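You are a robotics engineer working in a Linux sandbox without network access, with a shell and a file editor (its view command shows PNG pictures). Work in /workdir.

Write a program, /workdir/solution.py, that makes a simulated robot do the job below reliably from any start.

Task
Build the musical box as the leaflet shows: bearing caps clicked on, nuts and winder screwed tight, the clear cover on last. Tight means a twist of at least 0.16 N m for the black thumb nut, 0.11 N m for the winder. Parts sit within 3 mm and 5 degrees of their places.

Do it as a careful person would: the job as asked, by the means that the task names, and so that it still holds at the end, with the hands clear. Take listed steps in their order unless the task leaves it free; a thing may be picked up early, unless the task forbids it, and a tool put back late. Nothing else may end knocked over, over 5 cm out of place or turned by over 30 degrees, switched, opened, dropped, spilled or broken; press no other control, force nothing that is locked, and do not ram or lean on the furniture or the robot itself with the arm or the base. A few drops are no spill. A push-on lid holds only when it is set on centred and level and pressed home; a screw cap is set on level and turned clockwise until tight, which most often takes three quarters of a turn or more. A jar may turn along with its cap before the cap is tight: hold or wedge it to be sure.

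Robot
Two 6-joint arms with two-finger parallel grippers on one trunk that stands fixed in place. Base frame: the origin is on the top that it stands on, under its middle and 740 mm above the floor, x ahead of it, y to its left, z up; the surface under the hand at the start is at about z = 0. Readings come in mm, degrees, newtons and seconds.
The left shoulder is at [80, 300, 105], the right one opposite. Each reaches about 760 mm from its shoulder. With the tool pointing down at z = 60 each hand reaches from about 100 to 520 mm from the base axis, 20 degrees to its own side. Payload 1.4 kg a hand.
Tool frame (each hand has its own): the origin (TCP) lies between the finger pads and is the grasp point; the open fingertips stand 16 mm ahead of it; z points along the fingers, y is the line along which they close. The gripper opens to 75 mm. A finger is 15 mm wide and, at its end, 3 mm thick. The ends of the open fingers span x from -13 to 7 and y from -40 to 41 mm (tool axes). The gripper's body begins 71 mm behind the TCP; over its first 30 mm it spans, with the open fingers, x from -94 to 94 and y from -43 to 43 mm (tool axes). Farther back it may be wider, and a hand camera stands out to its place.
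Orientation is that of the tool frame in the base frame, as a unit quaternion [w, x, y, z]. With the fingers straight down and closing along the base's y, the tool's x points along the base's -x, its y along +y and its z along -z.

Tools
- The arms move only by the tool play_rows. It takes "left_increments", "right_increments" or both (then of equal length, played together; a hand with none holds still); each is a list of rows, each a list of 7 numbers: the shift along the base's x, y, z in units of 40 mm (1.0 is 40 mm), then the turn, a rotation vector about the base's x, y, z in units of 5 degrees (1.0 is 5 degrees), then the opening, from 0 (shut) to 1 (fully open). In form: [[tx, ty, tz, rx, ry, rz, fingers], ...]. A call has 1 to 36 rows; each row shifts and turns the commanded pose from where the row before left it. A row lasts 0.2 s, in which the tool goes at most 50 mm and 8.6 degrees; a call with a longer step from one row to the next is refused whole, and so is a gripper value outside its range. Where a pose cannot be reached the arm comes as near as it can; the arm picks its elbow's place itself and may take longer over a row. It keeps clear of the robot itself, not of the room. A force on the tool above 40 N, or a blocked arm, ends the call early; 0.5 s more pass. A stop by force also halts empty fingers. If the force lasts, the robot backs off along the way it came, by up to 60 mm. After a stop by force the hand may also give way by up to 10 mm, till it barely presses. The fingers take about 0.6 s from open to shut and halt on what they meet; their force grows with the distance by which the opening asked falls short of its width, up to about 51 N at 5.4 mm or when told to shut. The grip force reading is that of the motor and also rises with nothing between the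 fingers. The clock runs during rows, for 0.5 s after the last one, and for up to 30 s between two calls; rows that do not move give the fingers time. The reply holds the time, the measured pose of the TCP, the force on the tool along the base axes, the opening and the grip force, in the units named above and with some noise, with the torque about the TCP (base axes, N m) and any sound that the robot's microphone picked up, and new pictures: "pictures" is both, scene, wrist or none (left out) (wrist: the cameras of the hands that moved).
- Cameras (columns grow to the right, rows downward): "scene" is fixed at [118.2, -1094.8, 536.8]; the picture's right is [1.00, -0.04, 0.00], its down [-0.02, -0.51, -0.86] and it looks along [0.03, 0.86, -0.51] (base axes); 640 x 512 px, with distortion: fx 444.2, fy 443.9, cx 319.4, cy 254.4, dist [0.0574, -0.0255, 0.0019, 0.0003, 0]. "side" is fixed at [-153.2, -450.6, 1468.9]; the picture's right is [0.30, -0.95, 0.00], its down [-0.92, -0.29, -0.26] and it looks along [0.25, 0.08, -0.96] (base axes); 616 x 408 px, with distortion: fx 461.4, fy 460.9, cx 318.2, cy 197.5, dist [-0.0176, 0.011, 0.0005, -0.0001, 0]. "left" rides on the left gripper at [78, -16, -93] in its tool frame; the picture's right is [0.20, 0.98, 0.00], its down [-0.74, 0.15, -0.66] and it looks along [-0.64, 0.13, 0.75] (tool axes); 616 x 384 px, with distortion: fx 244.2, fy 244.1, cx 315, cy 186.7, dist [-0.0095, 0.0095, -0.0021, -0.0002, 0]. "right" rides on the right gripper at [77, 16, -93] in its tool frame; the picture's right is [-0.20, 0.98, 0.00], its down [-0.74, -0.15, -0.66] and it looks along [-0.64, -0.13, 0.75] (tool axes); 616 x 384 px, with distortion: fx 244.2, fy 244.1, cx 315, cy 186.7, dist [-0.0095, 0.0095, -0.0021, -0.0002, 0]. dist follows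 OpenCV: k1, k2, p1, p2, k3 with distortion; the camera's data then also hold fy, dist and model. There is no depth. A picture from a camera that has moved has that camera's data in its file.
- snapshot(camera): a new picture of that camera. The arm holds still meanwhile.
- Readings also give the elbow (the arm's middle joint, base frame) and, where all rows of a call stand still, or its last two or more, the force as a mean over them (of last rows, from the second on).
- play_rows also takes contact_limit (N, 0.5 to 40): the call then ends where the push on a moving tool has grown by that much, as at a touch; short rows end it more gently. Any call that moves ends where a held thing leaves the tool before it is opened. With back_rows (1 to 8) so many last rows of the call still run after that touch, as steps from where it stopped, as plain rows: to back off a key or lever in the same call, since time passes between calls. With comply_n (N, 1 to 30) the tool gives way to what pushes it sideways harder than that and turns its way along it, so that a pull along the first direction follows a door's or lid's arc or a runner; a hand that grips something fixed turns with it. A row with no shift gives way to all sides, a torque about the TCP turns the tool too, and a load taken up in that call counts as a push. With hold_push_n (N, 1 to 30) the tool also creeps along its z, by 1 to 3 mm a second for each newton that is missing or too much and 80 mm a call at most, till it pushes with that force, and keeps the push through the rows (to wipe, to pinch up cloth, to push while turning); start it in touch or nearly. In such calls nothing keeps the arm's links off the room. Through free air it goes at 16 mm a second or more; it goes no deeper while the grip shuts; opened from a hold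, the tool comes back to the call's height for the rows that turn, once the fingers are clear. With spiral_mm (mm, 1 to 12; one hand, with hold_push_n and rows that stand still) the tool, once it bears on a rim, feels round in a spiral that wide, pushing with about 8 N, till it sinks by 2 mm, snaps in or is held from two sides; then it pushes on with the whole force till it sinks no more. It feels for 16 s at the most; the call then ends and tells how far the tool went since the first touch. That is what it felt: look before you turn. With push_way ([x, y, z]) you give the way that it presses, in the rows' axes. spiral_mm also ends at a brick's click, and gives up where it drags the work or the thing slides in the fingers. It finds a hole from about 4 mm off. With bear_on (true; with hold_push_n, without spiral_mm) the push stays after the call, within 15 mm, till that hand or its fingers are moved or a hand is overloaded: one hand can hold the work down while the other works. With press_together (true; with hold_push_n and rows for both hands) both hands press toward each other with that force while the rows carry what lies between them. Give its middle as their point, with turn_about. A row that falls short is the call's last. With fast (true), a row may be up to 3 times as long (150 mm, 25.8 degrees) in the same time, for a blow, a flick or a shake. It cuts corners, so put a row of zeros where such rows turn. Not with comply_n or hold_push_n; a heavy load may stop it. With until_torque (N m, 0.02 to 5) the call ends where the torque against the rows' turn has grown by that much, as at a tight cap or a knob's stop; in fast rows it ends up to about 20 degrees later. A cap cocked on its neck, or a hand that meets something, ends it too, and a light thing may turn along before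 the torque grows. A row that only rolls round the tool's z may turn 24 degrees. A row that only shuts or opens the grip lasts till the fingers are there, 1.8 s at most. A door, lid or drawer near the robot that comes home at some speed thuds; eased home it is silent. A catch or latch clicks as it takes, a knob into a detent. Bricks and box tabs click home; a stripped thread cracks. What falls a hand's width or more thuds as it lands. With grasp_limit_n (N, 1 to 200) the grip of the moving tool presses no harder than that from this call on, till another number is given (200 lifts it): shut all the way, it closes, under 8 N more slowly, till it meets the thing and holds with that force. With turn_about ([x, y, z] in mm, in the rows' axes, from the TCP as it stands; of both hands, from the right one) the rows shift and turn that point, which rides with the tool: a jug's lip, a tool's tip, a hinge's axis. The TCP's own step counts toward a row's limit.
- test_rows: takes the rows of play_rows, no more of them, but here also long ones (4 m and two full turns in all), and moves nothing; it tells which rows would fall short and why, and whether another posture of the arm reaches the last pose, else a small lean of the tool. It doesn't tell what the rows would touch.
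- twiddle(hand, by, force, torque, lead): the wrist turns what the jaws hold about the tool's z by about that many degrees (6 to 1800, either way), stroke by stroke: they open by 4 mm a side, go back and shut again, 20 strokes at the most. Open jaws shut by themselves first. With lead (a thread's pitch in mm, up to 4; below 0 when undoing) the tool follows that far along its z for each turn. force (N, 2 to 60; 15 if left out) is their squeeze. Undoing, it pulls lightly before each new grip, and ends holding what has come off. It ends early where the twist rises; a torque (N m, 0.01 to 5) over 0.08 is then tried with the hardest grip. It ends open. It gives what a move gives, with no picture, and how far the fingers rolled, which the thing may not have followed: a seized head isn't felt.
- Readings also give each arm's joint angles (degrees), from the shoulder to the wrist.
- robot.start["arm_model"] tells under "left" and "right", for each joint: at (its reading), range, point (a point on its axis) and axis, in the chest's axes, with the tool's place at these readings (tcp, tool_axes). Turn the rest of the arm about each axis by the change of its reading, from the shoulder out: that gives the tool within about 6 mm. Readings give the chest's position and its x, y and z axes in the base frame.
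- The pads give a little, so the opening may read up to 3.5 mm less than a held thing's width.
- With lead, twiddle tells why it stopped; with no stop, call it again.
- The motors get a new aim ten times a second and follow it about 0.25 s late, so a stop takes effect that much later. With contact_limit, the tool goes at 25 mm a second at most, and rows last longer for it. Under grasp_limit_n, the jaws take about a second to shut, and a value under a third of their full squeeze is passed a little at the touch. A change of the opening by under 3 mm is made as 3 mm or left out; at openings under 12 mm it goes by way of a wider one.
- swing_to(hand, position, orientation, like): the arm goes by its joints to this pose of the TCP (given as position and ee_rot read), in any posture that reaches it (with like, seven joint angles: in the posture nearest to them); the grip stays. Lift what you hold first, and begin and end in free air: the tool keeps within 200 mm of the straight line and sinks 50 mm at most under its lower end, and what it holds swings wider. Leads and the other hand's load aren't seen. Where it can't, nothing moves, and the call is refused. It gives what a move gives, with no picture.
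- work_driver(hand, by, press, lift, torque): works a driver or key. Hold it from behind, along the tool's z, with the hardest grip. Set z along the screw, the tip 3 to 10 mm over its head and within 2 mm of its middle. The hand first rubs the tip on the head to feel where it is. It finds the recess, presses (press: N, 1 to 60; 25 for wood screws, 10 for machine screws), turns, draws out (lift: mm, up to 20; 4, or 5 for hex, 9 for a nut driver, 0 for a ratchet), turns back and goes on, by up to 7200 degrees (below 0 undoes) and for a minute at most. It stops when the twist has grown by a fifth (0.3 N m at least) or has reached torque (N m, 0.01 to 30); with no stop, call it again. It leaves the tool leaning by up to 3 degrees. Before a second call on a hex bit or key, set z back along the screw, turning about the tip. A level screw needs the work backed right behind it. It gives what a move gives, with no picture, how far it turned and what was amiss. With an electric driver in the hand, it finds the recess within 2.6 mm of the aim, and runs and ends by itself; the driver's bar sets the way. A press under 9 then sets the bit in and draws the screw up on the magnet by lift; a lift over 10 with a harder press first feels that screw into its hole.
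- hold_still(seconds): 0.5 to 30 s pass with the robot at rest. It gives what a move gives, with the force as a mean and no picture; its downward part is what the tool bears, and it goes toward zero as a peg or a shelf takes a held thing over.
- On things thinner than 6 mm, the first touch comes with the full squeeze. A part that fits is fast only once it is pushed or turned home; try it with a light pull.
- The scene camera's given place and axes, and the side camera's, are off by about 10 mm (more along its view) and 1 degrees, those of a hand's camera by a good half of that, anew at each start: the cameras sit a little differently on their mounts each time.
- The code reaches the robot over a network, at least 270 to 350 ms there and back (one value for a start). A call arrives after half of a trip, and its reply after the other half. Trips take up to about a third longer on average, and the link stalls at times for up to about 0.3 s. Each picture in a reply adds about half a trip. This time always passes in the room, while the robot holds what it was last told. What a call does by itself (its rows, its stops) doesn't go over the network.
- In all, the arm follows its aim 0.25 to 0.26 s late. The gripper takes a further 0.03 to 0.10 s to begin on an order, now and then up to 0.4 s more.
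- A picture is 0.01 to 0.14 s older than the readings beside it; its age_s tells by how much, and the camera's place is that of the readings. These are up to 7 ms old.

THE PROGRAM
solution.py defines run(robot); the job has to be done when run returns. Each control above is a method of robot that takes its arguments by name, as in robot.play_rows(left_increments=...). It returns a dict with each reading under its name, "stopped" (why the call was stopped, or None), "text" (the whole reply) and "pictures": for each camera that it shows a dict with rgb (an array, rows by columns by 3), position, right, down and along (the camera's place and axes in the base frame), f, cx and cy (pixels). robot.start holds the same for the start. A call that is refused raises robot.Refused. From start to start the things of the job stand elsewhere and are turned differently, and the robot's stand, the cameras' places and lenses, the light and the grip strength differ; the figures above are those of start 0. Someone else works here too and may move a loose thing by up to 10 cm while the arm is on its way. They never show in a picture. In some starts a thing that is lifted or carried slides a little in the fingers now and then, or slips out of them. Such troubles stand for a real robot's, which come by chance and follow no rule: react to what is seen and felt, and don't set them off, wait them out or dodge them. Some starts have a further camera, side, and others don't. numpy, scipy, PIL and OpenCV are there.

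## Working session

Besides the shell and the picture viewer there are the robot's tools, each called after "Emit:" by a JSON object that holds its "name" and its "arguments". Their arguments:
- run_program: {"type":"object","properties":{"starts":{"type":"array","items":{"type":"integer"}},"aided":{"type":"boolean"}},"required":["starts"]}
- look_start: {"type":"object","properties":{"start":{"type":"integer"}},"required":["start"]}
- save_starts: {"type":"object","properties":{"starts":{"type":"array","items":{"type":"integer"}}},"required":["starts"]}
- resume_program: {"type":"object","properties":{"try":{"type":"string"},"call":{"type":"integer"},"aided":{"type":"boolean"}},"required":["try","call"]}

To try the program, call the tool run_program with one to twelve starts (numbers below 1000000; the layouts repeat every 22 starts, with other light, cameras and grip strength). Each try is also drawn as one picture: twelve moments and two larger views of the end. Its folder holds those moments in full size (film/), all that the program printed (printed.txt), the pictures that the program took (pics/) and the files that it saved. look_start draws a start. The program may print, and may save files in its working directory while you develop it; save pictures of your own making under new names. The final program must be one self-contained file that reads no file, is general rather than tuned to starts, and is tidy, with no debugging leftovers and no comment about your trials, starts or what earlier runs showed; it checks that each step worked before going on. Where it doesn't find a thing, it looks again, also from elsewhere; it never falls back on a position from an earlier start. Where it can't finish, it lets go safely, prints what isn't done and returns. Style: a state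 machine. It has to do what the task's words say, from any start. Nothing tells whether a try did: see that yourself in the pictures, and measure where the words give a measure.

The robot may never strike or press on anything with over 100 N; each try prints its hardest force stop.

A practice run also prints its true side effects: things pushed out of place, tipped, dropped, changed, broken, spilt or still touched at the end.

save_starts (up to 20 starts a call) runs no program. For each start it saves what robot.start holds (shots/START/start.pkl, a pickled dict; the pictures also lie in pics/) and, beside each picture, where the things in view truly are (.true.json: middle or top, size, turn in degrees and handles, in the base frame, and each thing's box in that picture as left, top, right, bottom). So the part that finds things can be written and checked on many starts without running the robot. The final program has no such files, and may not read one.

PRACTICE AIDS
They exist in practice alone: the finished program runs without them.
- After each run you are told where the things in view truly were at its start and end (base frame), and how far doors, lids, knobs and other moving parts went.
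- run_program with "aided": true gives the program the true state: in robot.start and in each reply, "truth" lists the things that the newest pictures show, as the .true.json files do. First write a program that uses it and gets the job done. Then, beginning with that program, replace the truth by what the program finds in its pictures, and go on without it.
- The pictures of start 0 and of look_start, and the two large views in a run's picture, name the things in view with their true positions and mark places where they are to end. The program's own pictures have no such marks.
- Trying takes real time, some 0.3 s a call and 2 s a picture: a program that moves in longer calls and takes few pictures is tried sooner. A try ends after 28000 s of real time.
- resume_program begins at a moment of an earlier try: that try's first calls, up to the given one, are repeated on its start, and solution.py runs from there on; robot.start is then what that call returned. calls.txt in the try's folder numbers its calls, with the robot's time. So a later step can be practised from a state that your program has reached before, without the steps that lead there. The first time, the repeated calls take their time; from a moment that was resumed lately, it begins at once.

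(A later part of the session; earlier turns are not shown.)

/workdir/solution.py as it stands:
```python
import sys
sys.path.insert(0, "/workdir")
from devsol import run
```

```bash
cd /workdir && ls && cat dev.json && wc -l src/*.py && cat mk.sh
```

```text
__pycache__
at.sh
ba2.py
ba_base.py
cal.py
cal2.py
cal3.py
capstat.py
cl.sh
cov.py
dbg.py
dev.json
dev.py
devhook.py
devsol.py
dump.py
dv.py
e1.py
e2.py
e3.py
ed.py
exp1.py
exp2.py
exp3.py
exp4.py
exp5.py
exp6.py
exp7.py
fing.py
fing2.py
fing3.py
fm.py
hz.py
lg.sh
m1.log
m2.log
m2.py
mk.sh
mock.py
mock2.py
mont.py
old
p1.py
p2.py
parts.py
pics
q1.py
q2.py
q3.py
q4.py
q5.py
rep.py
resurvey.py
rp.py
runs
rv.py
s.sh
shots
sk1.py
slips.py
solution.py
src
st1.py
st2.py
start0
sv.py
t1.py
t10.py
t11.py
t12.py
t13.py
t14.py
t15.py
t16.py
t17.py
t18.py
t19.py
t2.py
t20.py
t21.py
t22.py
t23.py
t24.py
t3.py
t4.py
t5.py
t6.py
t7.py
t8b.py
t9.py
tp2.py
tplan.py
truth.py
v
x1.py
{"script":"exp7.py"}
   164 src/a_geom.py
    99 src/b_shape.py
   217 src/c_models.py
   287 src/d_vision.py
   227 src/e_belief.py
   157 src/f_arm.py
   488 src/g_plan.py
   386 src/h_find.py
   132 src/i_eyes.py
   322 src/j_hands.py
   340 src/k_job.py
  2819 total
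#!/bin/sh
cat src/[a-y]_*.py "$@" > devsol.py
printf 'import sys\nsys.path.insert(0, "/workdir")\nfrom devsol import run\n' > solution.py
```

```bash
cd /workdir && cat src/k_job.py
```

```text
# ---------------------------------------------------------------- the job

SWEEPS = {"right": [polar(azimuth, 140, 170) for azimuth in (-100, -50, 0, 50, 100)] + [polar(azimuth, 330, 135) for azimuth in (70, 40, 5, -35)],
          "left": [polar(azimuth, 190, 170) for azimuth in (45, 85)]}
LARGE, MOST_SETBACKS = ("cover", "comb", "bar", "cylinder", "barrel"), 20
TOLERANCE = np.array([3.0, 3.0, 5.0])

State = enum.Enum("State", "SURVEY CALIBRATE FIND_BASE NEXT_STEP LOCATE SEARCH PLAN GRASP SLIDE HAND_OVER SET_DOWN INSERT SCREW PRESS "
                           "VERIFY RECOVER FINISH DONE")


def close_up(body):
    """The place before the tool at which a body shows large and whole."""
    return 25, 35 + min(body.shape.radius, 70)


class Progress:
    """How one step of the leaflet has gone so far."""

    def __init__(self):
        self.setbacks = self.searches = self.detours = self.fumbles = self.refusals = self.presses = self.faults = 0
        self.fastened, self.suspect, self.trouble = False, False, None


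class Job:
    """The state machine. Each state is a method that returns the next state; a setback leads to RECOVER."""

    def __init__(self, robot):
        self.belief = belief = Belief()
        self.arms = [Arm(name, robot, belief) for name in ("right", "left")]
        self.eyes = Eyes(belief)
        self.room = Room(belief, self.arms, self.eyes.table)
        self.hands = Hands(belief, self.eyes, self.room)
        belief.base = belief.add("base", BASE)
        self.leaflet, self.comb_rest, self.cylinder_rest = (belief.add(name, LOOKS[name].shape) for name in ("leaflet", "comb rest", "cylinder rest"))
        self.parts = [belief.add(step.name, KINDS[step.name].shape) for step in STEPS]
        self.steps, self.progress, self.calibrated = list(STEPS), Progress(), False
        self.part = self.leg = self.arm = None

    def run(self, state=State.SURVEY):
        while state is not State.DONE:
            try:
                state = getattr(self, state.name.lower())()
            except Exception as trouble:
                self.progress.trouble, state = trouble, State.RECOVER
                self.progress.setbacks += 1

    @property
    def step(self):
        return self.steps[0]

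    # ---- looking round

    def sweep(self, arm, shifted=0):
        """Pictures of the table from an arm's side; each further sweep takes them from other places."""
        self.hands.park(self.room.other(arm))
        pictures, arm.opening = [], 0.0
        for posture in SWEEPS[arm.name]:
            self.hands.move(arm, posture + np.array([-9 * (shifted % 3), 0, 0, 0, 0, 20 * (-1) ** shifted]) * (shifted > 0), look=True)
            pictures.append(self.eyes.look(arm))
        return pictures

    def among_parts(self, places):
        """Which of some places are those where the kit's parts may lie."""
        base = self.belief.base.T
        free = np.min([shape.distance(apply(inv(T), places + 5 * Z)) for shape, T in self.room.trunk], 0) > 5
        return free & self.eyes.table.holds(places) & (places[:, 1] < base[1, 3] + 130) & (places[:, 0] < base[0, 3] + 250)

    def find_parts(self, pictures):
        """Looks for the large things first, as they hide the small ones."""
        self.eyes.find([part for part in self.parts if part.name in LARGE], pictures, self.among_parts)
        comb, cylinder = (next(part.T for part in self.parts if part.name == name) for name in ("comb", "cylinder"))
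        for rest, T, offset in ((self.comb_rest, comb, 20), (self.cylinder_rest, cylinder, 0)):
            if rest.T is None and T is not None:
                self.eyes.try_at(rest, flat(*apply(T, (offset, 0, 0))[:2], 0, bearing(T[:, 0])), pictures)
        self.eyes.find([self.comb_rest, self.cylinder_rest], pictures, self.among_parts)
        self.eyes.find(self.parts, pictures, self.among_parts)

    def survey(self):
        belief, eyes = self.belief, self.eyes
        for arm in self.arms:
            if arm.gap > FULL_GAP - 2:
                belief.see_fingers(arm.picture())
        pictures = [picture for arm in self.arms[::-1] for picture in self.sweep(arm, self.progress.setbacks)]
        eyes.find([belief.base], pictures, lambda places: places[:, 0] > -60)
        if belief.base.T is None:
            raise Setback("the base is not to be seen")
        for picture in pictures:
            eyes.table.note(picture)
        eyes.find([self.leaflet], pictures, lambda places: places[:, 0] > belief.base.T[0, 3] + 200)
        self.find_parts(pictures)
        if self.leaflet.T is None:
            edge = max(apply(body.T, body.shape.corners)[:, 0].max() for body in belief.placed())
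            belief.put(self.leaflet, shift(edge + 15, belief.base.T[1, 3] - 200), ON_TABLE)
        self.leaflet.shape = LEAFLET_WALL
        self.room.fixtures.append((NEIGHBOURS, shift(*belief.base.T[:2, 3])))
        return State.CALIBRATE

    def calibrate(self):
        """Each arm looks at the base with its wrist turned in several ways, which tells how far off its readings are."""
        for arm in self.arms:
            seen = 0
            for y, roll in ((-45, -70), (45, -20), (-45, 30), (45, 75), (0, -45), (0, 50)):
                point = apply(self.belief.base.T, (-10, y * arm.side, 40))
                T = self.room.viewpoint(arm, point, (-20, 100), roll, body=self.belief.base) if seen < 4 else None
                if T is not None:
                    self.hands.aim = (arm, T)
                    picture = self.hands.travel(arm, T)
                    seen += self.eyes.see_base(picture)
                    self.eyes.find([part for part in self.parts if part.name == "cover"], [picture], self.among_parts)
        self.calibrated = True
        return State.NEXT_STEP

    def find_base(self):
        """Looks for the base, which does not show where it was."""
        base, was = self.belief.base, self.belief.base.T
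        pictures = [picture for arm in self.arms if arm.load is None for picture in self.sweep(arm, self.progress.setbacks)]
        self.belief.lose(base)
        self.eyes.find([base], pictures, lambda places: np.linalg.norm(places - base.last, axis=1) < 160)
        if base.T is None:
            self.belief.put(base, was, ON_TABLE)
        self.eyes.misses = 0
        return self.resume()

    # ---- one step of the leaflet

    def next_step(self):
        self.part, self.progress, self.room.margin = None, Progress(), 1.0
        self.room.mishaps.clear()
        return State.LOCATE if self.steps else State.FINISH

    def locate(self):
        """Chooses the part for the step. One that has just been lost is sought first."""
        loose = [part for part in self.parts if part.name == self.step.name and part.seat is None]
        known = [part for part in loose if part.T is not None]
        if self.part is not None and self.part.T is None and self.progress.searches < 2:
            return State.SEARCH
        if self.part not in known or self.progress.setbacks % 4 == 3:
            self.part = next((part for part in known if part is not self.part), (known or loose)[0])
        return State.PLAN if known else State.SEARCH

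    def search(self):
        """Looks for the part round the place where it was lost, or else all over the table and then round where it shows."""
        part, progress, seeker = self.part, self.progress, Seeker(self.room, self.part)
        progress.searches, progress.suspect = progress.searches + 1, False
        if part.last is not None and progress.searches % 2:
            pictures, points = [], seeker.places(part.last[:2] - 220, part.last[:2] + 220, 5)
            for _ in range(2 if progress.searches == 1 else 3):
                self.look_again(part.last * (1, 1, 0), (-10, 125 + min(part.shape.radius, 70)), pictures, 150)
        else:
            pictures = [picture for arm in self.arms for picture in self.sweep(arm, progress.searches)]
            points = seeker.places((-60, -740), (600, 400), 6)
            self.eyes.find(self.parts, pictures, self.among_parts)
            if part.T is not None and part.last is not None:
                self.belief.lose(part)
                return State.SEARCH
        clues, passed = [Clues(self.room, picture, part) for picture in pictures if part.T is None], []
        while part.T is None and len(passed) < 3 and (point := seeker.spot(clues, points, passed)) is not None:
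            passed.append(point)
            self.look_closely(seeker, point, clues)
        self.eyes.find([part], pictures, self.among_parts)
        if part.T is None:
            raise Setback("it is not to be found")
        progress.searches, seen = 0, inv(self.belief.base.T) @ part.T
        if self.begun(seen):
            self.belief.seat(part, seen)
            return self.judge(seen)
        return State.PLAN

    def look_again(self, point, place, pictures, reach):
        """Adds a picture of a point to some others, and measures the things within some reach of it. Tells if it could."""
        picture = self.hands.look_at(point, place, self.part, pictures)
        if picture is not None:
            self.eyes.see_around(picture, point, reach, self.part)
            pictures.append(picture)
        return picture is not None

    def look_closely(self, seeker, point, clues):
        """Looks at a likely point from three sides, and enters the part if it is there."""
        pictures, close = [], []
        while len(pictures) < 3 and self.look_again(point, close_up(self.part), pictures, 40 + seeker.outer):
            close.append(Clues(self.room, pictures[-1], self.part))
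            point = seeker.spot(clues + close, voxels(point - 25, point + 25, 2).reshape(-1, 3))
            if point is None:
                return
        seeker.enter(close if len(close) > 1 else clues + close, point)

    def plan(self):
        part, holder, room = self.part, self.part.holder, self.room
        if holder is None:
            self.leg = first_pick(room, part, self.step) if self.progress.fumbles < 4 else None
            return State.SLIDE if self.leg is None else State.GRASP
        if self.progress.refusals > 1:
            self.progress.refusals, self.progress.suspect = 0, True
            self.leg = way_down(room, part)
            return State.SET_DOWN
        self.leg = next(iter(Route(room, part, self.step).legs), None)
        if self.leg is not None:
            return State.INSERT if self.leg.last else State.SET_DOWN
        if holder.grasp not in KINDS[part.name].grips:
            self.leg = meeting(room, holder, part, Grip(inv(part.T), holder.grasp.width))
            if self.leg is not None:
                return State.HAND_OVER
        self.leg, room.margin = way_down(room, part), max(0.0, room.margin - 0.5)
        return State.SET_DOWN

    def grasp(self):
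        self.progress.fumbles, self.progress.refusals = self.progress.fumbles + 1, 0
        self.hands.take(self.part, self.leg)
        self.progress.fumbles = 0
        return State.PLAN

    def slide(self):
        """Gets a part out of a spot where no hand can take it. At first it is only looked at again, and less room is asked for."""
        self.room.margin, self.progress.fumbles = max(0.0, self.room.margin - 0.5), 0
        way = shove(self.room, self.part) if self.room.margin == 0 else None
        if way is not None:
            self.hands.slide(self.part, *way)
        self.belief.lose(self.part)
        raise Setback("no hand can pick it up")

    def hand_over(self):
        self.hands.hand_over(self.part, self.leg)
        return State.PLAN

    def set_down(self):
        """A part that has twice failed to go in may not be held as is believed, so it is looked at afresh."""
        self.hands.set_down(self.part, self.leg)
        if self.progress.suspect:
            self.belief.lose(self.part)
            return State.SEARCH
        self.progress.detours += 1
        if self.progress.detours > 4:
            raise Setback("no hand can take it to its place")
        return State.PLAN

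    def insert(self):
        self.arm, self.progress.presses = self.part.holder, 0
        self.arm.clicks, self.progress.refusals = 0, self.progress.refusals + 1
        self.hands.insert(self.part, self.step, self.leg)
        self.progress.fastened = self.step.clicks and self.arm.clicks > 0
        self.hands.lift(self.arm)
        return State.SCREW if self.step.thread else State.PRESS if self.step.catches else State.VERIFY

    def screw(self):
        self.arm = self.hands.screw(self.part, self.step)
        self.progress.fastened = True
        self.hands.lift(self.arm)
        return State.VERIFY

    def press(self):
        self.progress.presses += 1
        self.arm = self.hands.press(self.part, self.step)
        self.progress.fastened |= self.step.clicks and self.arm.clicks > 0
        self.hands.lift(self.arm)
        return State.VERIFY

    def verify(self):
        """Looks, if need be from several sides, where the part sits."""
        part, views = self.part, []
        seen = self.eyes.inspect(self.eyes.look(self.arm or self.arms[0]), part, views)
        while len(views) < 4 and (seen is None or (self.step.misfit(seen) / TOLERANCE).max() > 0.35 + 0.1 * len(views)):
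            picture = self.hands.look_at(apply(self.belief.where(part), part.shape.centre), close_up(part), part, [view[0] for view in views])
            if picture is None:
                break
            seen = self.eyes.inspect(picture, part, views)
        if seen is None and not self.progress.fastened:
            self.belief.lose(part)
            raise Setback("it is not to be seen in its place")
        return self.judge(part.seat if seen is None else seen)

    def begun(self, seen):
        """Whether a part that is seen at some pose on the base has at least begun to go into its seat."""
        return (self.step.misfit(seen) < (4, self.step.entry, 20)).all()

    def judge(self, seen):
        """Ends the step if the part, seen at some pose on the base, sits well and is fast. Else tells what to do about it."""
        part, step, progress = self.part, self.step, self.progress
        presses = KINDS[part.name].presses and progress.presses < 3
        proud = step.clicks or step.catches and step.misfit(seen)[1] > PROUD
        fast = progress.fastened or not (step.thread or proud and presses)
        well = (step.misfit(seen) / TOLERANCE).max() < min(1.0, (0.6 if presses else 0.8) + 0.1 * progress.faults)
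        if fast and well or progress.fastened and progress.faults > 1:
            self.belief.seat(part, step.seat @ turn(2, bearing(seen[:, 0]) - bearing(step.seat[:, 0]) if step.axis is Z else 0))
            self.belief.merge(part)
            self.steps.pop(0)
            return State.NEXT_STEP
        progress.faults += 1
        if progress.fastened and not (step.thread or presses):
            return State.VERIFY
        askew = step.clicks and (step.misfit(seen)[:2] > PROUD).all() and progress.faults % 3
        if progress.fastened or self.begun(seen) and (step.thread or presses) and not askew:
            self.belief.seat(part, seen)
            return State.SCREW if step.thread else State.PRESS
        self.belief.put(part, self.belief.base.T @ seen, ON_BASE / 4)
        raise Setback("it does not sit in its place")

    # ---- when something goes wrong, and at the end

    def recover(self):
        if self.hands.aim is not None:
            self.room.mishaps += [self.hands.aim] * getattr(self.progress.trouble, "blame", 1)
        self.hands.aim, self.progress.detours = None, 0
        if self.progress.setbacks > MOST_SETBACKS:
            return State.FINISH
        for arm in self.arms:
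            self.hands.back_off(arm)
        return State.FIND_BASE if self.eyes.misses > MOST_MISSES else self.resume()

    def resume(self):
        """The state with which the work goes on."""
        if not self.calibrated:
            return State.SURVEY if self.leaflet.shape is LEAFLET else State.CALIBRATE
        if self.part is not None and self.part.seat is not None:
            return State.VERIFY
        return State.PLAN if self.part is not None and self.part.holder else State.LOCATE

    def finish(self):
        """Puts down what a hand still holds, takes both hands away and tells how things stand."""
        for arm in self.arms:
            for action in (self.hands.back_off, self.unload, self.unload, self.hands.park):
                try:
                    action(arm)
                except Exception as trouble:
                    print(f"While the {arm.name} arm got clear: {trouble}.")
        if self.steps:
            print(f"Not done: {', '.join(step.name for step in self.steps)}. Stopped at the {self.step.name}: {self.progress.trouble}.")
        else:
            print("The musical box is built.")
        return State.DONE

    def unload(self, arm):
        if arm.load is not None:
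            self.hands.set_down(arm.load, way_down(self.room, arm.load))


def run(robot):
    Job(robot).run()
```

```bash
cd /workdir && cat src/g_plan.py
```

```text
# ---------------------------------------------------------------- keeping clear of things

HOVER, BEHIND_POLE = 30.0, 95.0
HAND_CORNERS = np.vstack([PALM.corners, CAMERA.corners])
SILHOUETTE = np.pad(np.vstack([FINGER_END, FINGER_ROOT, HAND_CORNERS]), ((0, 0), (0, 1)), constant_values=1)
POLE = Shape([("", rod(56, 0, 45)), ("", rod(43, 45, 75)), ("", np.vstack([rod(22, 75, 76, 15), rod(22, 699, 700, -229)]))], step=10)
PILLAR = Shape([("", rod(54, 0, 70)), ("", slab(38, 101, 0, 20))], step=10)
NEIGHBOURS = Shape([("", box(-95, 260, 200, 520, 0, 75))], step=10)


def polar(azimuth, reach, height, pitch=4.0):
    """The posture with the tool that far from the arm's column; azimuths count towards the other arm."""
    return joints_for(pose(facing(azimuth, pitch), (*(COLUMN[:2] + reach * about(2, azimuth)[:2, 0]), height)), 1)


TUCKED, PARKED = polar(0, 210, 175), {"right": polar(-52, 320, 175), "left": polar(-55, 200, 170)}


def separation(shape, T, other, place, least=30.0):
    """About how far two placed shapes are apart, up to least; negative if they overlap."""
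    if np.linalg.norm(apply(T, shape.centre) - apply(place, other.centre)) < shape.radius + other.radius + least:
        for a, b, relative in ((shape, other, inv(place) @ T), (other, shape, inv(T) @ place)):
            points, margin = apply(relative, a.probes), max(least, 0)
            points = points[((points > b.bounds[0] - margin) & (points < b.bounds[1] + margin)).all(1)]
            if len(points):
                least = min(least, float(b.distance(points).min()))
    return least


class Bulk:
    """The room that an arm takes up with its tool at T: solids for the hand and its load, balls for the links.

    gap is the fingers' opening, or the two between which they move."""

    RADII = np.array([46, 40, 34, 34, 38] + [45] * 6 + [29] * 7 + [38], float)
    WRIST, UPPER_ARM = slice(0, 5), slice(11, 19)

    def __init__(self, arm, T, gap, load=None, q=None):
        self.arm, self.T, (first, *others) = arm, T, np.atleast_1d(gap)
        self.solids = [(*solid, margin) for solid, margin in zip(hand_at(T, first), (0, 0, 2, 2))]
        self.solids += [(*finger, 0) for other in others for finger in hand_at(T, other)[:2]]
        if load is not None:
            self.solids.append((load.shape, T @ load.T, 0))
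        frames = links(joints_for(T, arm.side) if q is None else q, arm.side)
        shoulder, elbow, bend, wrist = (frame[:3, 3] for frame in frames[1:5])
        self.centres = np.array([apply(frames[6], (-44, 0, -115)), wrist, *apply(frames[4], [(-55, 0, 0), (55, 0, 0)]), (wrist + bend) / 2,
                                 *np.linspace(bend, elbow, 6), *np.linspace(elbow, shoulder, 9)[1:-1], apply(frames[0], (13, 0, 0))])

    def height(self):
        return min(lowest(T, shape.corners)[2] for shape, T, _ in self.solids)

    def from_shape(self, shape, place, least):
        if lowest(-place, shape.corners)[2] < least + 3 - (self.centres[:11, 2] - self.RADII[:11]).min():
            least = min(least, float((shape.distance(apply(inv(place), self.centres[:11])) - self.RADII[:11]).min()) - 3)
        for solid, T, margin in self.solids:
            least = separation(solid, T, shape, place, least + margin) - margin
        return least

    def from_balls(self, centres, radii, links_, spare=0):
        least = (np.linalg.norm(self.centres[links_, None] - centres, axis=2) - self.RADII[links_, None] - radii).min() - spare
        return min(least, *[(shape.distance(apply(inv(T), centres)) - radii).min() for shape, T, _ in self.solids])

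    def clearance(self, obstacles, other=None, least=25.0):
        """The room that is left to the obstacles, to the arm's own upper part and to the other arm, up to least."""
        least = min(least, self.from_balls(self.centres[self.UPPER_ARM], self.RADII[self.UPPER_ARM], self.WRIST))
        if other is not None:
            least = min(least, self.from_balls(other.centres, self.RADII, slice(None), 30) - 5)
            obstacles = obstacles + [(shape, T) for shape, T, _ in other.solids]
        for shape, place in obstacles:
            least = self.from_shape(shape, place, least)
        return least


def joint_distance(a, b):
    return np.abs((b - a) * (1, 1, 1, 0.6, 0.6, 0.3)).max()


class Room:
    """What the arms have to keep clear of, and ways around it.

    mishaps are tool poses at which something went wrong; margin is the room that open fingers must have."""

    def __init__(self, belief, arms, table):
        self.belief, self.arms, self.table, self.mishaps, self.margin = belief, arms, table, [], 1.0
        self.trunk = [(POLE, np.eye(4))] + [(PILLAR, arm.foot) for arm in arms]
        self.fixtures = list(self.trunk)

    def other(self, arm):
        return self.arms[self.arms[0] is arm]

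    def obstacles(self, but=None):
        return self.fixtures + [(body.shape, self.belief.where(body)) for body in self.belief.placed(but) if body.holder is None]

    def distance(self, points, but=None):
        """How far each of some points is from the table and all that is known to be on it; negative inside."""
        least = np.array(points[:, 2])
        for shape, T in self.obstacles(but):
            own = apply(inv(T), points)
            near = np.nonzero(((own > shape.bounds[0] - least[:, None]) & (own < shape.bounds[1] + least[:, None])).all(1))[0]
            for index in np.array_split(near, 1 + len(near) // 4000):
                least[index] = np.minimum(least[index], shape.distance(own[index]))
        return least

    def ground(self, points, but=None):
        """How high the things reach that lie under each of some points; 0 over bare table."""
        drops = [shape.depths(apply(inv(T), points), -T[2:3, :3], glass=True).min(1) for shape, T in self.obstacles(but)]
        return np.maximum(0, points[:, 2] - np.min(drops, 0))

    def mishaps_at(self, arm, T):
        return sum(who is arm and max(np.divide(apart(T, there), (20, 14))) < 1 for who, there in self.mishaps)

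    def freedom(self, arm, tools):
        return leeway(self.belief.rough_readings(arm, tools))

    def strain(self, arm, low, high):
        """How awkward it is for an arm to bring its tool from each of some high poses to a low one; infinite if it can't."""
        q, above = (self.belief.rough_readings(arm, tools) for tools in (low, high))
        from_other = np.linalg.norm((low - self.other(arm).foot)[:, :2, 3], axis=1)
        cramped = np.maximum(0, q[:, 0] - BEHIND_POLE) / 4 + np.maximum(0, 140 - from_other) / 3
        tight = 350 / np.maximum(np.minimum(slack(q), slack(above) + 2), 3) ** 2
        return np.where(np.minimum(leeway(q), leeway(above) + 2) > 6, tight + cramped + 6 * (1 + low[:, 2, 2]), np.inf)

    def bulk(self, arm, q):
        return Bulk(arm, self.belief.tool(arm, q), max(arm.gap, arm.opening), arm.load, q)

    @staticmethod
    def parked(arm):
        return Bulk(arm, arm.reading_at(PARKED[arm.name]), FULL_GAP)

    def near_body(self, arm, T):
        """Whether the arm comes so near the rest of the robot that only the robot can tell if it may."""
        return Bulk(arm, T, arm.gap).clearance(self.trunk, self.parked(self.other(arm)), 32) < 32

    def may_reach(self, arm, T):
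        """Whether the robot lets the tool come down to T, with a few mm to spare."""
        low, high = (self.belief.rough_readings(arm, raised(T, height)) for height in (-3, HOVER))
        if min(leeway(low), leeway(high)) < 0 or not self.near_body(arm, T):
            return True
        way, other = arm.readings_through([np.r_[high[0], TUCKED[1:]], high]), self.other(arm)
        ends = (shift(*3 * self.margin * aside) @ arm.reading_at(q) for aside in (X, -X, Y, -Y) for q in (low, high))
        answers = (arm.rehearse(way + [end]) for end in ends)
        return all("last pose" not in answer or "other arm" in answer and not other.at(PARKED[other.name]) for answer in answers)

    def way(self, arm, goal):
        """Postures that lead to the goal (joint readings) in free air."""
        obstacles, other = self.obstacles(), self.bulk(self.other(arm), self.other(arm).joints)

        def room_at(q):
            bulk = self.bulk(arm, q)
            return min(bulk.height() - 20, bulk.clearance(obstacles, other))

        def detours(q):
            reach = max(200.0, np.linalg.norm(arm.reading_at(q)[:2, 3] - arm.foot[:2, 3]))
            up = [q - (0, math.degrees(height / reach), 0, 0, 0, 0) for height in (40, 100)]
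            tucked = np.r_[q[0], TUCKED[1:5], q[5]]
            return [[], up[:1], up[1:], [tucked], [up[0], tucked]]

        def length(corners):
            return sum(joint_distance(a, b) + 3 for a, b in zip(corners, corners[1:]))

        def ease(a, b):
            """1 if there is plenty of room all the way from a to b, below 0 if there is too little."""
            key = (*a, *b)
            if key not in legs:
                legs[key] = 1.0 if leeway(b) > 0.5 else -1.0
                for q in np.linspace(a, b, 3 + int(joint_distance(a, b) / 2.5)):
                    if legs[key] >= 0:
                        needed, wanted = (min(most, *[room - less + rise * joint_distance(q, end) for end, room in ends])
                                          for most, less, rise in ((5, 5, 0.4), (18, 1, 1)))
                        legs[key] = min(legs[key], (room_at(q) - needed) / (wanted - needed))
            return legs[key]

        legs, ends = {}, [(q, room_at(q)) for q in (arm.joints, goal)]
        outs, backs, random = detours(arm.joints) + [[arm.came_by]], detours(goal), np.random.default_rng(0)
        ways = sorted(([arm.joints, *out, *back[::-1], goal] for out in outs for back in backs), key=length)
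        for out in [*outs[:3]] * 10 + [[arm.joints + random.uniform(-15, 15, 6)] for _ in range(30)]:
            via = polar((arm.joints[0] + goal[0]) / 2 + random.uniform(-40, 40), random.uniform(200, 340), random.uniform(150, 260), 20)
            ways.append([arm.joints, *out, np.r_[via[:5], random.uniform(-100, 100)], *backs[random.integers(3)], goal])
        rated = []
        for corners in ways:
            rated.append(1.0)
            for a, b in zip(corners, corners[1:]):
                rated[-1] = min(rated[-1], ease(a, b)) if rated[-1] >= 0 else rated[-1]
            if rated[-1] > max([0, *rated[:-1]]) and "would meet" in arm.rehearse(arm.readings_through(corners[1:])):
                rated[-1] = -1
            if max(rated) >= (1 if len(rated) < 30 else 0.7 if len(rated) < 60 else 0.3):
                break
        if max(rated) <= 0:
            raise Shortfall("no free way for the arm")
        return ways[int(np.argmax(rated))][1:]

    def viewpoint(self, arm, point, place, roll=0.0, earlier=(), body=None):
        """A free pose of the tool that has a point of some body at a place (x, z) before it, in plain sight of its camera; or None.

        The wrist's roll should be near the given one, and the line of sight unlike those from some earlier eyes."""
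        (x, z), aims = place, np.array([pose(facing(yaw, pitch), point) for yaw in range(0, 360, 10) for pitch in (5, 15, 25, 35)])
        places = [(x, 0, z), (x, 0, 0.7 * z), (x, 0, 1.4 * z), (x - 0.4 * z, 0.55 * z + 40, 0.8 * z), (x - 0.4 * z, -0.55 * z - 40, 0.8 * z)]
        tools = np.vstack([aims @ shift(*np.negative(place)) for place in places])
        q, eyes = self.belief.rough_readings(arm, tools), (tools @ arm.mount)[:, :3, 3]
        costs = np.abs(q[:, 5] - roll) / 20 + 15 * (1 + tools[:, 2, 2]) + np.repeat((0, 4, 4, 7, 7), len(aims))
        costs[(leeway(q) < 8) | (q[:, 0] > BEHIND_POLE)] = np.inf
        for eye in earlier:
            costs += 14 * np.exp(-np.square(unit(eyes - point) - unit(eye - point)).sum(1) / 0.25)
        obstacles, around, best = self.obstacles(), point + slab(6, 6, 3, 9), (np.inf, None)
        for i in np.argsort(costs)[:300]:
            if costs[i] < best[0] and not self.near_body(arm, tools[i]) and Bulk(arm, tools[i], FULL_GAP, arm.load).clearance(obstacles) > 12:
                hidden = np.any([shape.hides(apply(inv(T), around), apply(inv(T), eyes[i]), 0) for shape, T in self.obstacles(body)], 0).mean()
                best = min(best, (costs[i] + 8 * hidden + 8 * self.mishaps_at(arm, tools[i]), tools[i]), key=lambda option: option[0])
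        return best[1]

    def stroke(self, body, axis):
        """The arm and grip that can roll farthest round a part on an upright axis, and between which yaws."""
        obstacles, best = self.obstacles(body), (0, None)
        for grip in (grip for grip in KINDS[body.name].grips if grip.fitting):
            tools = np.array([axis @ turn(2, yaw) @ grip.tool for yaw in range(0, 360, 5)])
            for arm in self.arms:
                free = np.minimum(self.freedom(arm, tools), self.freedom(arm, raised(tools, HOVER)) + 4) > 8
                if free.sum() - 8 * grip.cost > best[0]:
                    free = [ok and Bulk(arm, T, grip.opening).clearance(obstacles, least=3) > 2 for ok, T in zip(free, tools)] * 2
                    count, first = max((free[i:].index(False), i) for i in range(len(tools)))
                    if count - 8 * grip.cost > best[0]:
                        best = (count - 8 * grip.cost, (arm, grip, 5 * first, 5 * (first + count - 1)))
        if best[1] is None:
            raise Setback("no hand can turn it")
        return best[1]


# ---------------------------------------------------------------- routes: which hand takes a part how, and where it sets it down

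LEG_COST, MIDDLE, STAND_OFF, MOST_SLANT, SHOVE = 12.0, (190, -40), 45.0, 0.55, 40.0
PINCH_LEANS = [(0, 0), (15, 0), (30, 0), (44, 0), (40, 6), (-15, 0), (-28, 0), (-28, -6), (-35, -3), (-35, -7), (-39, -7)]


class Leg:
    """One pick and put: the part, turned by twin, is taken with the grip, let go at release and comes to lie at rest."""

    def __init__(self, arm, grip, twin, last=False, release=None, rest=None):
        self.arm, self.grip, self.twin, self.last, self.release, self.rest = arm, grip, twin, last, release, rest


class Holds:
    """What it costs each arm to hold a part at each of some poses, with each grip, in each of the part's twin turns.

    What the hand would run into is only worked out for those holds that come into question."""

    def __init__(self, room, obstacles, twins, grips, poses, hovers, gaps):
        self.room, self.obstacles, self.gaps, self.checked = room, obstacles, gaps, set()
        self.parked = [room.parked(arm) for arm in room.arms]
        self.tools = np.array(poses)[:, None, None] @ (np.array(twins) @ np.array([grip.tool for grip in grips])[:, None])
        self.costs = np.full((2, *self.tools.shape[:3]), np.inf)
        usable = (self.tools[..., 2, 2] < -0.4) & (np.abs(self.tools[..., 2, 1]) < MOST_SLANT)
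        usable[usable] = (self.tools[usable][:, 2] @ SILHOUETTE.T).min(1) > -0.6
        low, high = self.tools[usable], self.tools[usable]
        high[:, 2, 3] += np.broadcast_to(np.reshape(hovers, (-1, 1, 1)), usable.shape)[usable]
        for arm, costs in zip(room.arms, self.costs):
            costs[usable] = room.strain(arm, low, high)

    def confirm(self, a, m, g, least):
        """Looks closely at the cheapest twin turns of a hold. Tells if its cost stands."""
        arm, costs = self.room.arms[a], self.costs[a, m, g]
        before = costs.min()
        while costs.min() < np.inf and (a, m, g, int(np.argmin(costs))) not in self.checked:
            s = int(np.argmin(costs))
            self.checked.add((a, m, g, s))
            T = self.tools[m, g, s]
            bulk = Bulk(arm, T, self.gaps[g])
            room = bulk.clearance(self.obstacles, self.parked[1 - a], least + 4) if bulk.height() > -0.6 else -99
            costs[s] += np.inf if room < least else 1.5 * (least + 4 - room) + 8 * self.room.mishaps_at(arm, T)
        return costs.min() < before + 0.3

    def allowed(self, a, m, g):
        """Tells if the robot itself allows the cheapest twin turn of a hold."""
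        s = np.argmin(self.costs[a, m, g])
        if not self.room.may_reach(self.room.arms[a], self.tools[m, g, s]):
            self.costs[a, m, g, s] = np.inf
        return self.costs[a, m, g, s] < np.inf

    def cheapest(self, least):
        """Arm, pose, grip and twin turn of each hold that has some least room, the cheapest first."""
        while self.costs.min() < np.inf:
            a, m, g, s = np.unravel_index(np.argmin(self.costs), self.costs.shape)
            if self.confirm(a, m, g, least) and np.argmin(self.costs[a, m, g]) == s and self.allowed(a, m, g):
                yield self.room.arms[a], m, g, s
                self.costs[a, m, g, s] = np.inf


def picks(room, body, twins, grips):
    """The free ways to take a body where it lies, the cheapest first."""
    if grips:
        take = Holds(room, room.obstacles(body), twins, grips, [room.belief.where(body)], HOVER, [grip.opening for grip in grips])
        take.costs += np.array([grip.cost for grip in grips])[:, None]
        yield from (Leg(arm, grips[g], twins[s]) for arm, _, g, s in take.cheapest(room.margin))


def pinches(room, body):
    """The grips with which two fingers get at a body as it lies, whichever way up and in whatever tight spot."""
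    kind, own, lines, grips = KINDS[body.name], [(body.shape, body.T)], set(), []
    near = [other for other in room.obstacles(body) if separation(*own[0], *other, 60) < 60]

    def clear(T, gap, things, least):
        return all(separation(*finger, *thing, least) >= least for finger in hand_at(T, gap)[:3] for thing in things)

    def best_pinch(T, point, width):
        """The deepest grip on a point that the fingers have room for, at T or a little farther out."""
        out, floor = way_out(T), np.clip(point[2] - 2.5, 0.3, 1.5)
        for lift, finger_room in itertools.product((0, 2.5, 5), (FINGER_ROOM, FINGER_ROOM / 2)):
            opening = min(FULL_GAP, width + 2 * finger_room)
            rise = max(lift, max(floor - lowest(T, fingertips(opening))[2], 2 - lowest(T, HAND_CORNERS)[2]) / out[2])
            way = [shift(*(rise + back) * out) @ T for back in (0, 7, 14)]
            if (FINGER_SHAPES[1].distance([apply(inv(way[0]), point) + Y])[0] < 0 and clear(way[0], width + 2, own, 0)
                    and all(clear(there, opening, own, 1.5) and clear(there, opening, near, room.margin) for there in way)):
                cost = 0.7 * np.linalg.norm(apply(way[0], PAD) - point) + FINGER_ROOM - finger_room + 8 * abs(T[2, 1]) + angle_between(T[:3, 2], -out) / 20
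                return [Grip(inv(body.T) @ way[0], width, cost, False, opening - 2 * FINGER_ROOM)]
        return []

    for (middle, direction, width), twin, sign in itertools.product(kind.pinches, kind.twins, (1, -1)):
        point, y = apply(body.T @ twin, middle), sign * (body.T @ twin)[:3, :3] @ direction
        line = tuple(np.rint(np.r_[twin @ (*middle, 1), 50 * sign * twin[:3, :3] @ direction]))
        if abs(y[2]) < MOST_SLANT and line not in lines:
            lines.add(line)
            down = unit(y * y[2] - Z)
            for pitch, aside in PINCH_LEANS:
                T = pose(np.c_[np.cross(y, down), y, down], point) @ shift(aside) @ turn(1, -pitch) @ shift(*-PAD)
                grips += best_pinch(T, point, width)
    return grips


def leaning(shape, rest, lean):
    T = turn(0, lean) @ rest
    return raised(T, -lowest(T, shape.corners)[2]) if lean else rest


def relays(room, body, rests):
    """Poses at which a body may be let go on free table, each with the pose in which it comes to lie."""
    table, found = room.table, []
    free = table.room(room.obstacles(body))
    spots = table.points[(free.flat > 16) & (table.points[:, 0] > 80)]
    yaws = [0] if len(KINDS[body.name].twins) == len(ROUND) and abs(rests[0][0][2, 2]) > 0.99 else range(0, 360, 20)
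    corners = apply(rests[0][0], body.shape.corners)
    footprint = np.linspace(corners.min(0), corners.max(0), 6)
    footprint = np.array([(x, y, 0) for x in footprint[:, 0] for y in footprint[:, 1]])
    margins = np.array([table.at(free, spots[:, None] + footprint @ about(2, yaw).T).min(1) for yaw in yaws]).T
    costs = np.linalg.norm(spots[:, :2] - MIDDLE, axis=1) - 4 * np.minimum(margins.max(1), 40)
    costs[margins.max(1) < 10] = np.inf
    for _ in range(16):
        if costs.min(initial=np.inf) < np.inf:
            i = np.argmin(costs)
            costs[np.linalg.norm(spots - spots[i], axis=1) < 50] = np.inf
            found += [(flat(*spots[i, :2], 2.5, yaw) @ leaning(body.shape, rest, lean), flat(*spots[i], yaw) @ rest)
                      for rest, leans in rests for lean in leans for yaw, margin in zip(yaws, margins[i]) if margin > 10]
    return found


def way_down(room, body):
    """The leg that puts a held body on free table: the right way up if it can, else as it would lie, else as it hangs."""
    arm, kind = body.holder, KINDS[body.name]
    held = Grip(inv(body.T), arm.grasp.width)
    hanging = raised(pose(DOWN), -lowest(pose(DOWN), np.vstack([apply(body.T, body.shape.corners), FINGER_END]))[2]) @ body.T
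    for lie in (*kind.lies, hanging):
        stations = relays(room, body, [(lie, [0])])
        if stations:
            put = Holds(room, room.obstacles(body), kind.twins, [held], [release for release, _ in stations], HOVER, [held.width + 11])
            put.costs[1 - room.arms.index(arm)] = np.inf
            for _, m, _, s in put.cheapest(3):
                return Leg(arm, held, np.eye(4), False, *(T @ kind.twins[s] for T in stations[m]))
    raise Setback("there is no place to put it down")


class Route:
    """The cheapest chain of picks and puts that takes a part to its seat, by way of free spots on the table if need be.

    A hand may fail to reach both ends, or to turn the part as far as it has to be turned. odd are further grips for the first pick."""

    def __init__(self, room, body, step, odd=()):
        self.room, self.body, self.step, self.kind, self.odd = room, body, step, KINDS[body.name], odd
        self.obstacles, self.here = room.obstacles(body), len(step.seats)
        seats = [room.belief.base.T @ seat for seat in step.seats]
        self.stations = [(raised(seat, step.drop), seat) for seat in seats] + [(body.T, body.T)]
        self.legs = self.solve(2 * LEG_COST)
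        if not self.legs:
            self.stations += relays(room, body, self.kind.rests)
            self.legs = self.solve(1e6)

    def solve(self, most):
        """Legs that cost no more than most, if there are any."""
        here, arms, twins, count, holder = self.here, self.room.arms, self.kind.twins, len(self.stations), self.body.holder
        usual, releases, rests = len(self.kind.grips), *zip(*self.stations)
        grips = [*self.kind.grips, *self.odd, *([Grip(inv(self.body.T), holder.grasp.width, 0, holder.grasp.fitting)] if holder else [])]
        hovers = np.where(np.arange(count) < here, self.step.over - self.step.drop, HOVER)
        put = Holds(self.room, self.obstacles, twins, grips, releases, hovers, [(grip.width + 5, grip.width) for grip in grips])
        take = Holds(self.room, self.obstacles, twins, grips, rests, HOVER, [grip.opening for grip in grips])
        take.costs += np.array([grip.cost for grip in grips])[:, None] + LEG_COST
        take.costs[:, here + 1:, usual:] = take.costs[:, here, usual:, 1:] = np.inf
        put.costs += np.array([angle_between(a[2, :3], b[2, :3]) ** 2 / 40 for a, b in self.stations])[:, None, None]
        put.costs[:, :here, [not grip.fitting for grip in grips]] = put.costs[:, here] = np.inf
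        for _ in range(600):
            takes, puts = take.costs.min(3), put.costs.min(3)
            to_go = np.where(np.arange(count) < here, 0, np.inf)
            for _ in range(4):
                holding = (puts + to_go[:, None]).min(1)
                to_go[here:] = (takes + holding[:, None]).min((0, 2))[here:]
            hold = (arms.index(holder), len(grips) - 1) if holder else None
            if (holding[hold] + LEG_COST if hold else to_go[here]) > most:
                break
            m, sound, legs, used = here, True, [], []
            while m >= here and len(legs) < 5:
                a, g = hold or np.unravel_index(np.argmin(takes[:, m] + holding), holding.shape)
                end = int(np.argmin(puts[a, :, g] + to_go))
                sound &= (bool(hold) or take.confirm(a, m, g, self.room.margin)) & put.confirm(a, end, g, self.room.margin + (-1 if end < here else 3))
                legs.append(Leg(arms[a], grips[g], twins[np.argmin(take.costs[a, m, g])], end < here,
                                *(T @ twins[np.argmin(put.costs[a, end, g])] for T in self.stations[end])))
                used += [(put, a, end, g)] + ([] if hold else [(take, a, m, g)])
                m, hold = end, None
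            if sound and all(holds.allowed(*index) for holds, *index in used):
                return legs
        return []


def meeting(room, giver, body, held):
    """The leg with which the other hand takes a part over from the giver, who has it in some odd grip; or None.

    The part is passed at the leg's release."""
    taker, kind, random = room.other(giver), KINDS[body.name], np.random.default_rng(0)
    tools = np.tile(np.eye(4), (6000, 1, 1))
    angles = random.uniform((-20, -100, -180), (130, 0, 180), (len(tools), 3)) * (taker.side, 1, 1)
    tools[:, :3, :3] = Rotation.from_euler("ZYZ", angles, degrees=True).as_matrix() @ DOWN
    tools[:, :3, 3] = random.uniform((180, -90, 130), (340, 90, 260), (len(tools), 3))
    free = np.minimum(room.freedom(taker, tools), room.freedom(taker, tools @ shift(z=-STAND_OFF)))
    tools, free, options, obstacles = tools[free > 12], free[free > 12], [], room.obstacles(body)
    giving = hand_at(held.tool, held.width) + hand_at(held.tool, held.width + 7)[:2]
    for grip, twin in itertools.product(kind.grips, kind.twins):
        taking = (solid for gap in (grip.width, grip.opening) for back in (0, 12) for solid in hand_at(twin @ grip.tool @ shift(z=-back), gap))
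        if all(separation(*a, *b, 1.5) >= 1.5 for a, b in itertools.product(taking, giving)):
            given = tools @ inv(twin @ grip.tool) @ held.tool
            both = np.minimum(free, np.minimum(room.freedom(giver, given), room.freedom(giver, given @ shift(z=-STAND_OFF))))
            costs = 60 / np.maximum(both, 1) + 3 * (tools @ taker.mount)[:, 2, 2] + tools[:, 2, 3] / 80 + grip.cost + 4 * (not grip.fitting)
            options += [(costs[i], tools[i], given[i], grip, twin) for i in np.argsort(costs)[:25] if both[i] > 12]
    for _, T, given, grip, twin in sorted(options, key=lambda option: option[0])[:300]:
        giving, taking = Bulk(giver, given, held.width + 7), Bulk(taker, T, grip.opening)
        if (min(giving.height(), taking.height()) > 50 and min(giving.clearance(obstacles), taking.clearance(obstacles)) > 20
                and taking.clearance([], giving) > -1 and not room.mishaps_at(taker, T) + room.mishaps_at(giver, given)):
            return Leg(taker, grip, twin, release=given @ inv(held.tool))
    return None


def first_pick(room, body, step):
    """The leg, if any, with which a lying part is best picked up: on a route, else for the other hand, else to be laid elsewhere."""
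    legs = Route(room, body, step).legs
    odd = [] if legs else list(itertools.islice(picks(room, body, HALF[:1], pinches(room, body)), 40))
    legs = legs or odd and Route(room, body, step, [leg.grip for leg in odd]).legs
    return next(itertools.chain(legs, (leg for leg in odd[:16] if meeting(room, leg.arm, body, leg.grip)), odd), None)


def shove(room, body):
    """The arm, and the poses between which its shut fingers slide a body that no hand can take to a roomier spot; or None.

    They push it from behind, or else bear on its top."""
    middle, obstacles, options = apply(body.T, body.shape.centre) * (1, 1, 0), room.obstacles(body), []
    leans = itertools.product(range(0, 360, 15), (-15, 0, 15, 30), (-42, -21, 0, 21, 42))
    tools = np.array([pose(R, -lowest(pose(R), fingertips(0))) for R in (facing(yaw, pitch) @ about(0, roll) for yaw, pitch, roll in leans)])

    def room_at(move):
        return min(separation(body.shape, shift(*move) @ body.T, *other, SHOVE) for other in obstacles)

    def clear(arm, T, things):
        bulk = Bulk(arm, T, 0)
        return bulk.height() > -0.6 and bulk.clearance(things, room.parked(room.other(arm)), 2) > 1

    for way in (about(2, yaw)[:, 0] for yaw in range(0, 360, 20)):
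        end = middle + SHOVE * way
        if min(room_at(distance * way) for distance in np.linspace(8, SHOVE, 4)) > min(room_at(0 * way), 2) - 1:
            behind = ((middle - apply(body.T, body.shape.probes)) @ way).max()
            worth = room_at(SHOVE * way) / 2 - np.linalg.norm(end[:2] - MIDDLE) / 8
            for back, lead, cost in ((behind + 8, 8, 0), (0.3 * behind, 3, 6)):
                point = middle - back * way
                starts = shift(*point[:2], room.ground(np.array([point + 200 * Z]))[0]) @ tools
                ends = shift(*(SHOVE + lead) * way) @ starts
                for arm in room.arms:
                    costs = cost - worth + np.maximum(*(room.strain(arm, low, raised(low, HOVER)) for low in (starts, ends)))
                    options += [(costs[i], arm, starts[i], ends[i]) for i in np.nonzero(costs < np.inf)[0]]
    options = [(cost + 8 * room.mishaps_at(arm, start), arm, start, end) for cost, arm, start, end in options]
    for _, arm, start, end in sorted(options, key=lambda option: option[0]):
        if (clear(arm, raised(start, 2.5), room.obstacles()) and all(clear(arm, between(start, end, share), obstacles) for share in (0, 0.3, 0.6, 1))
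                and room.may_reach(arm, start)):
            return arm, start, end
    return None
```

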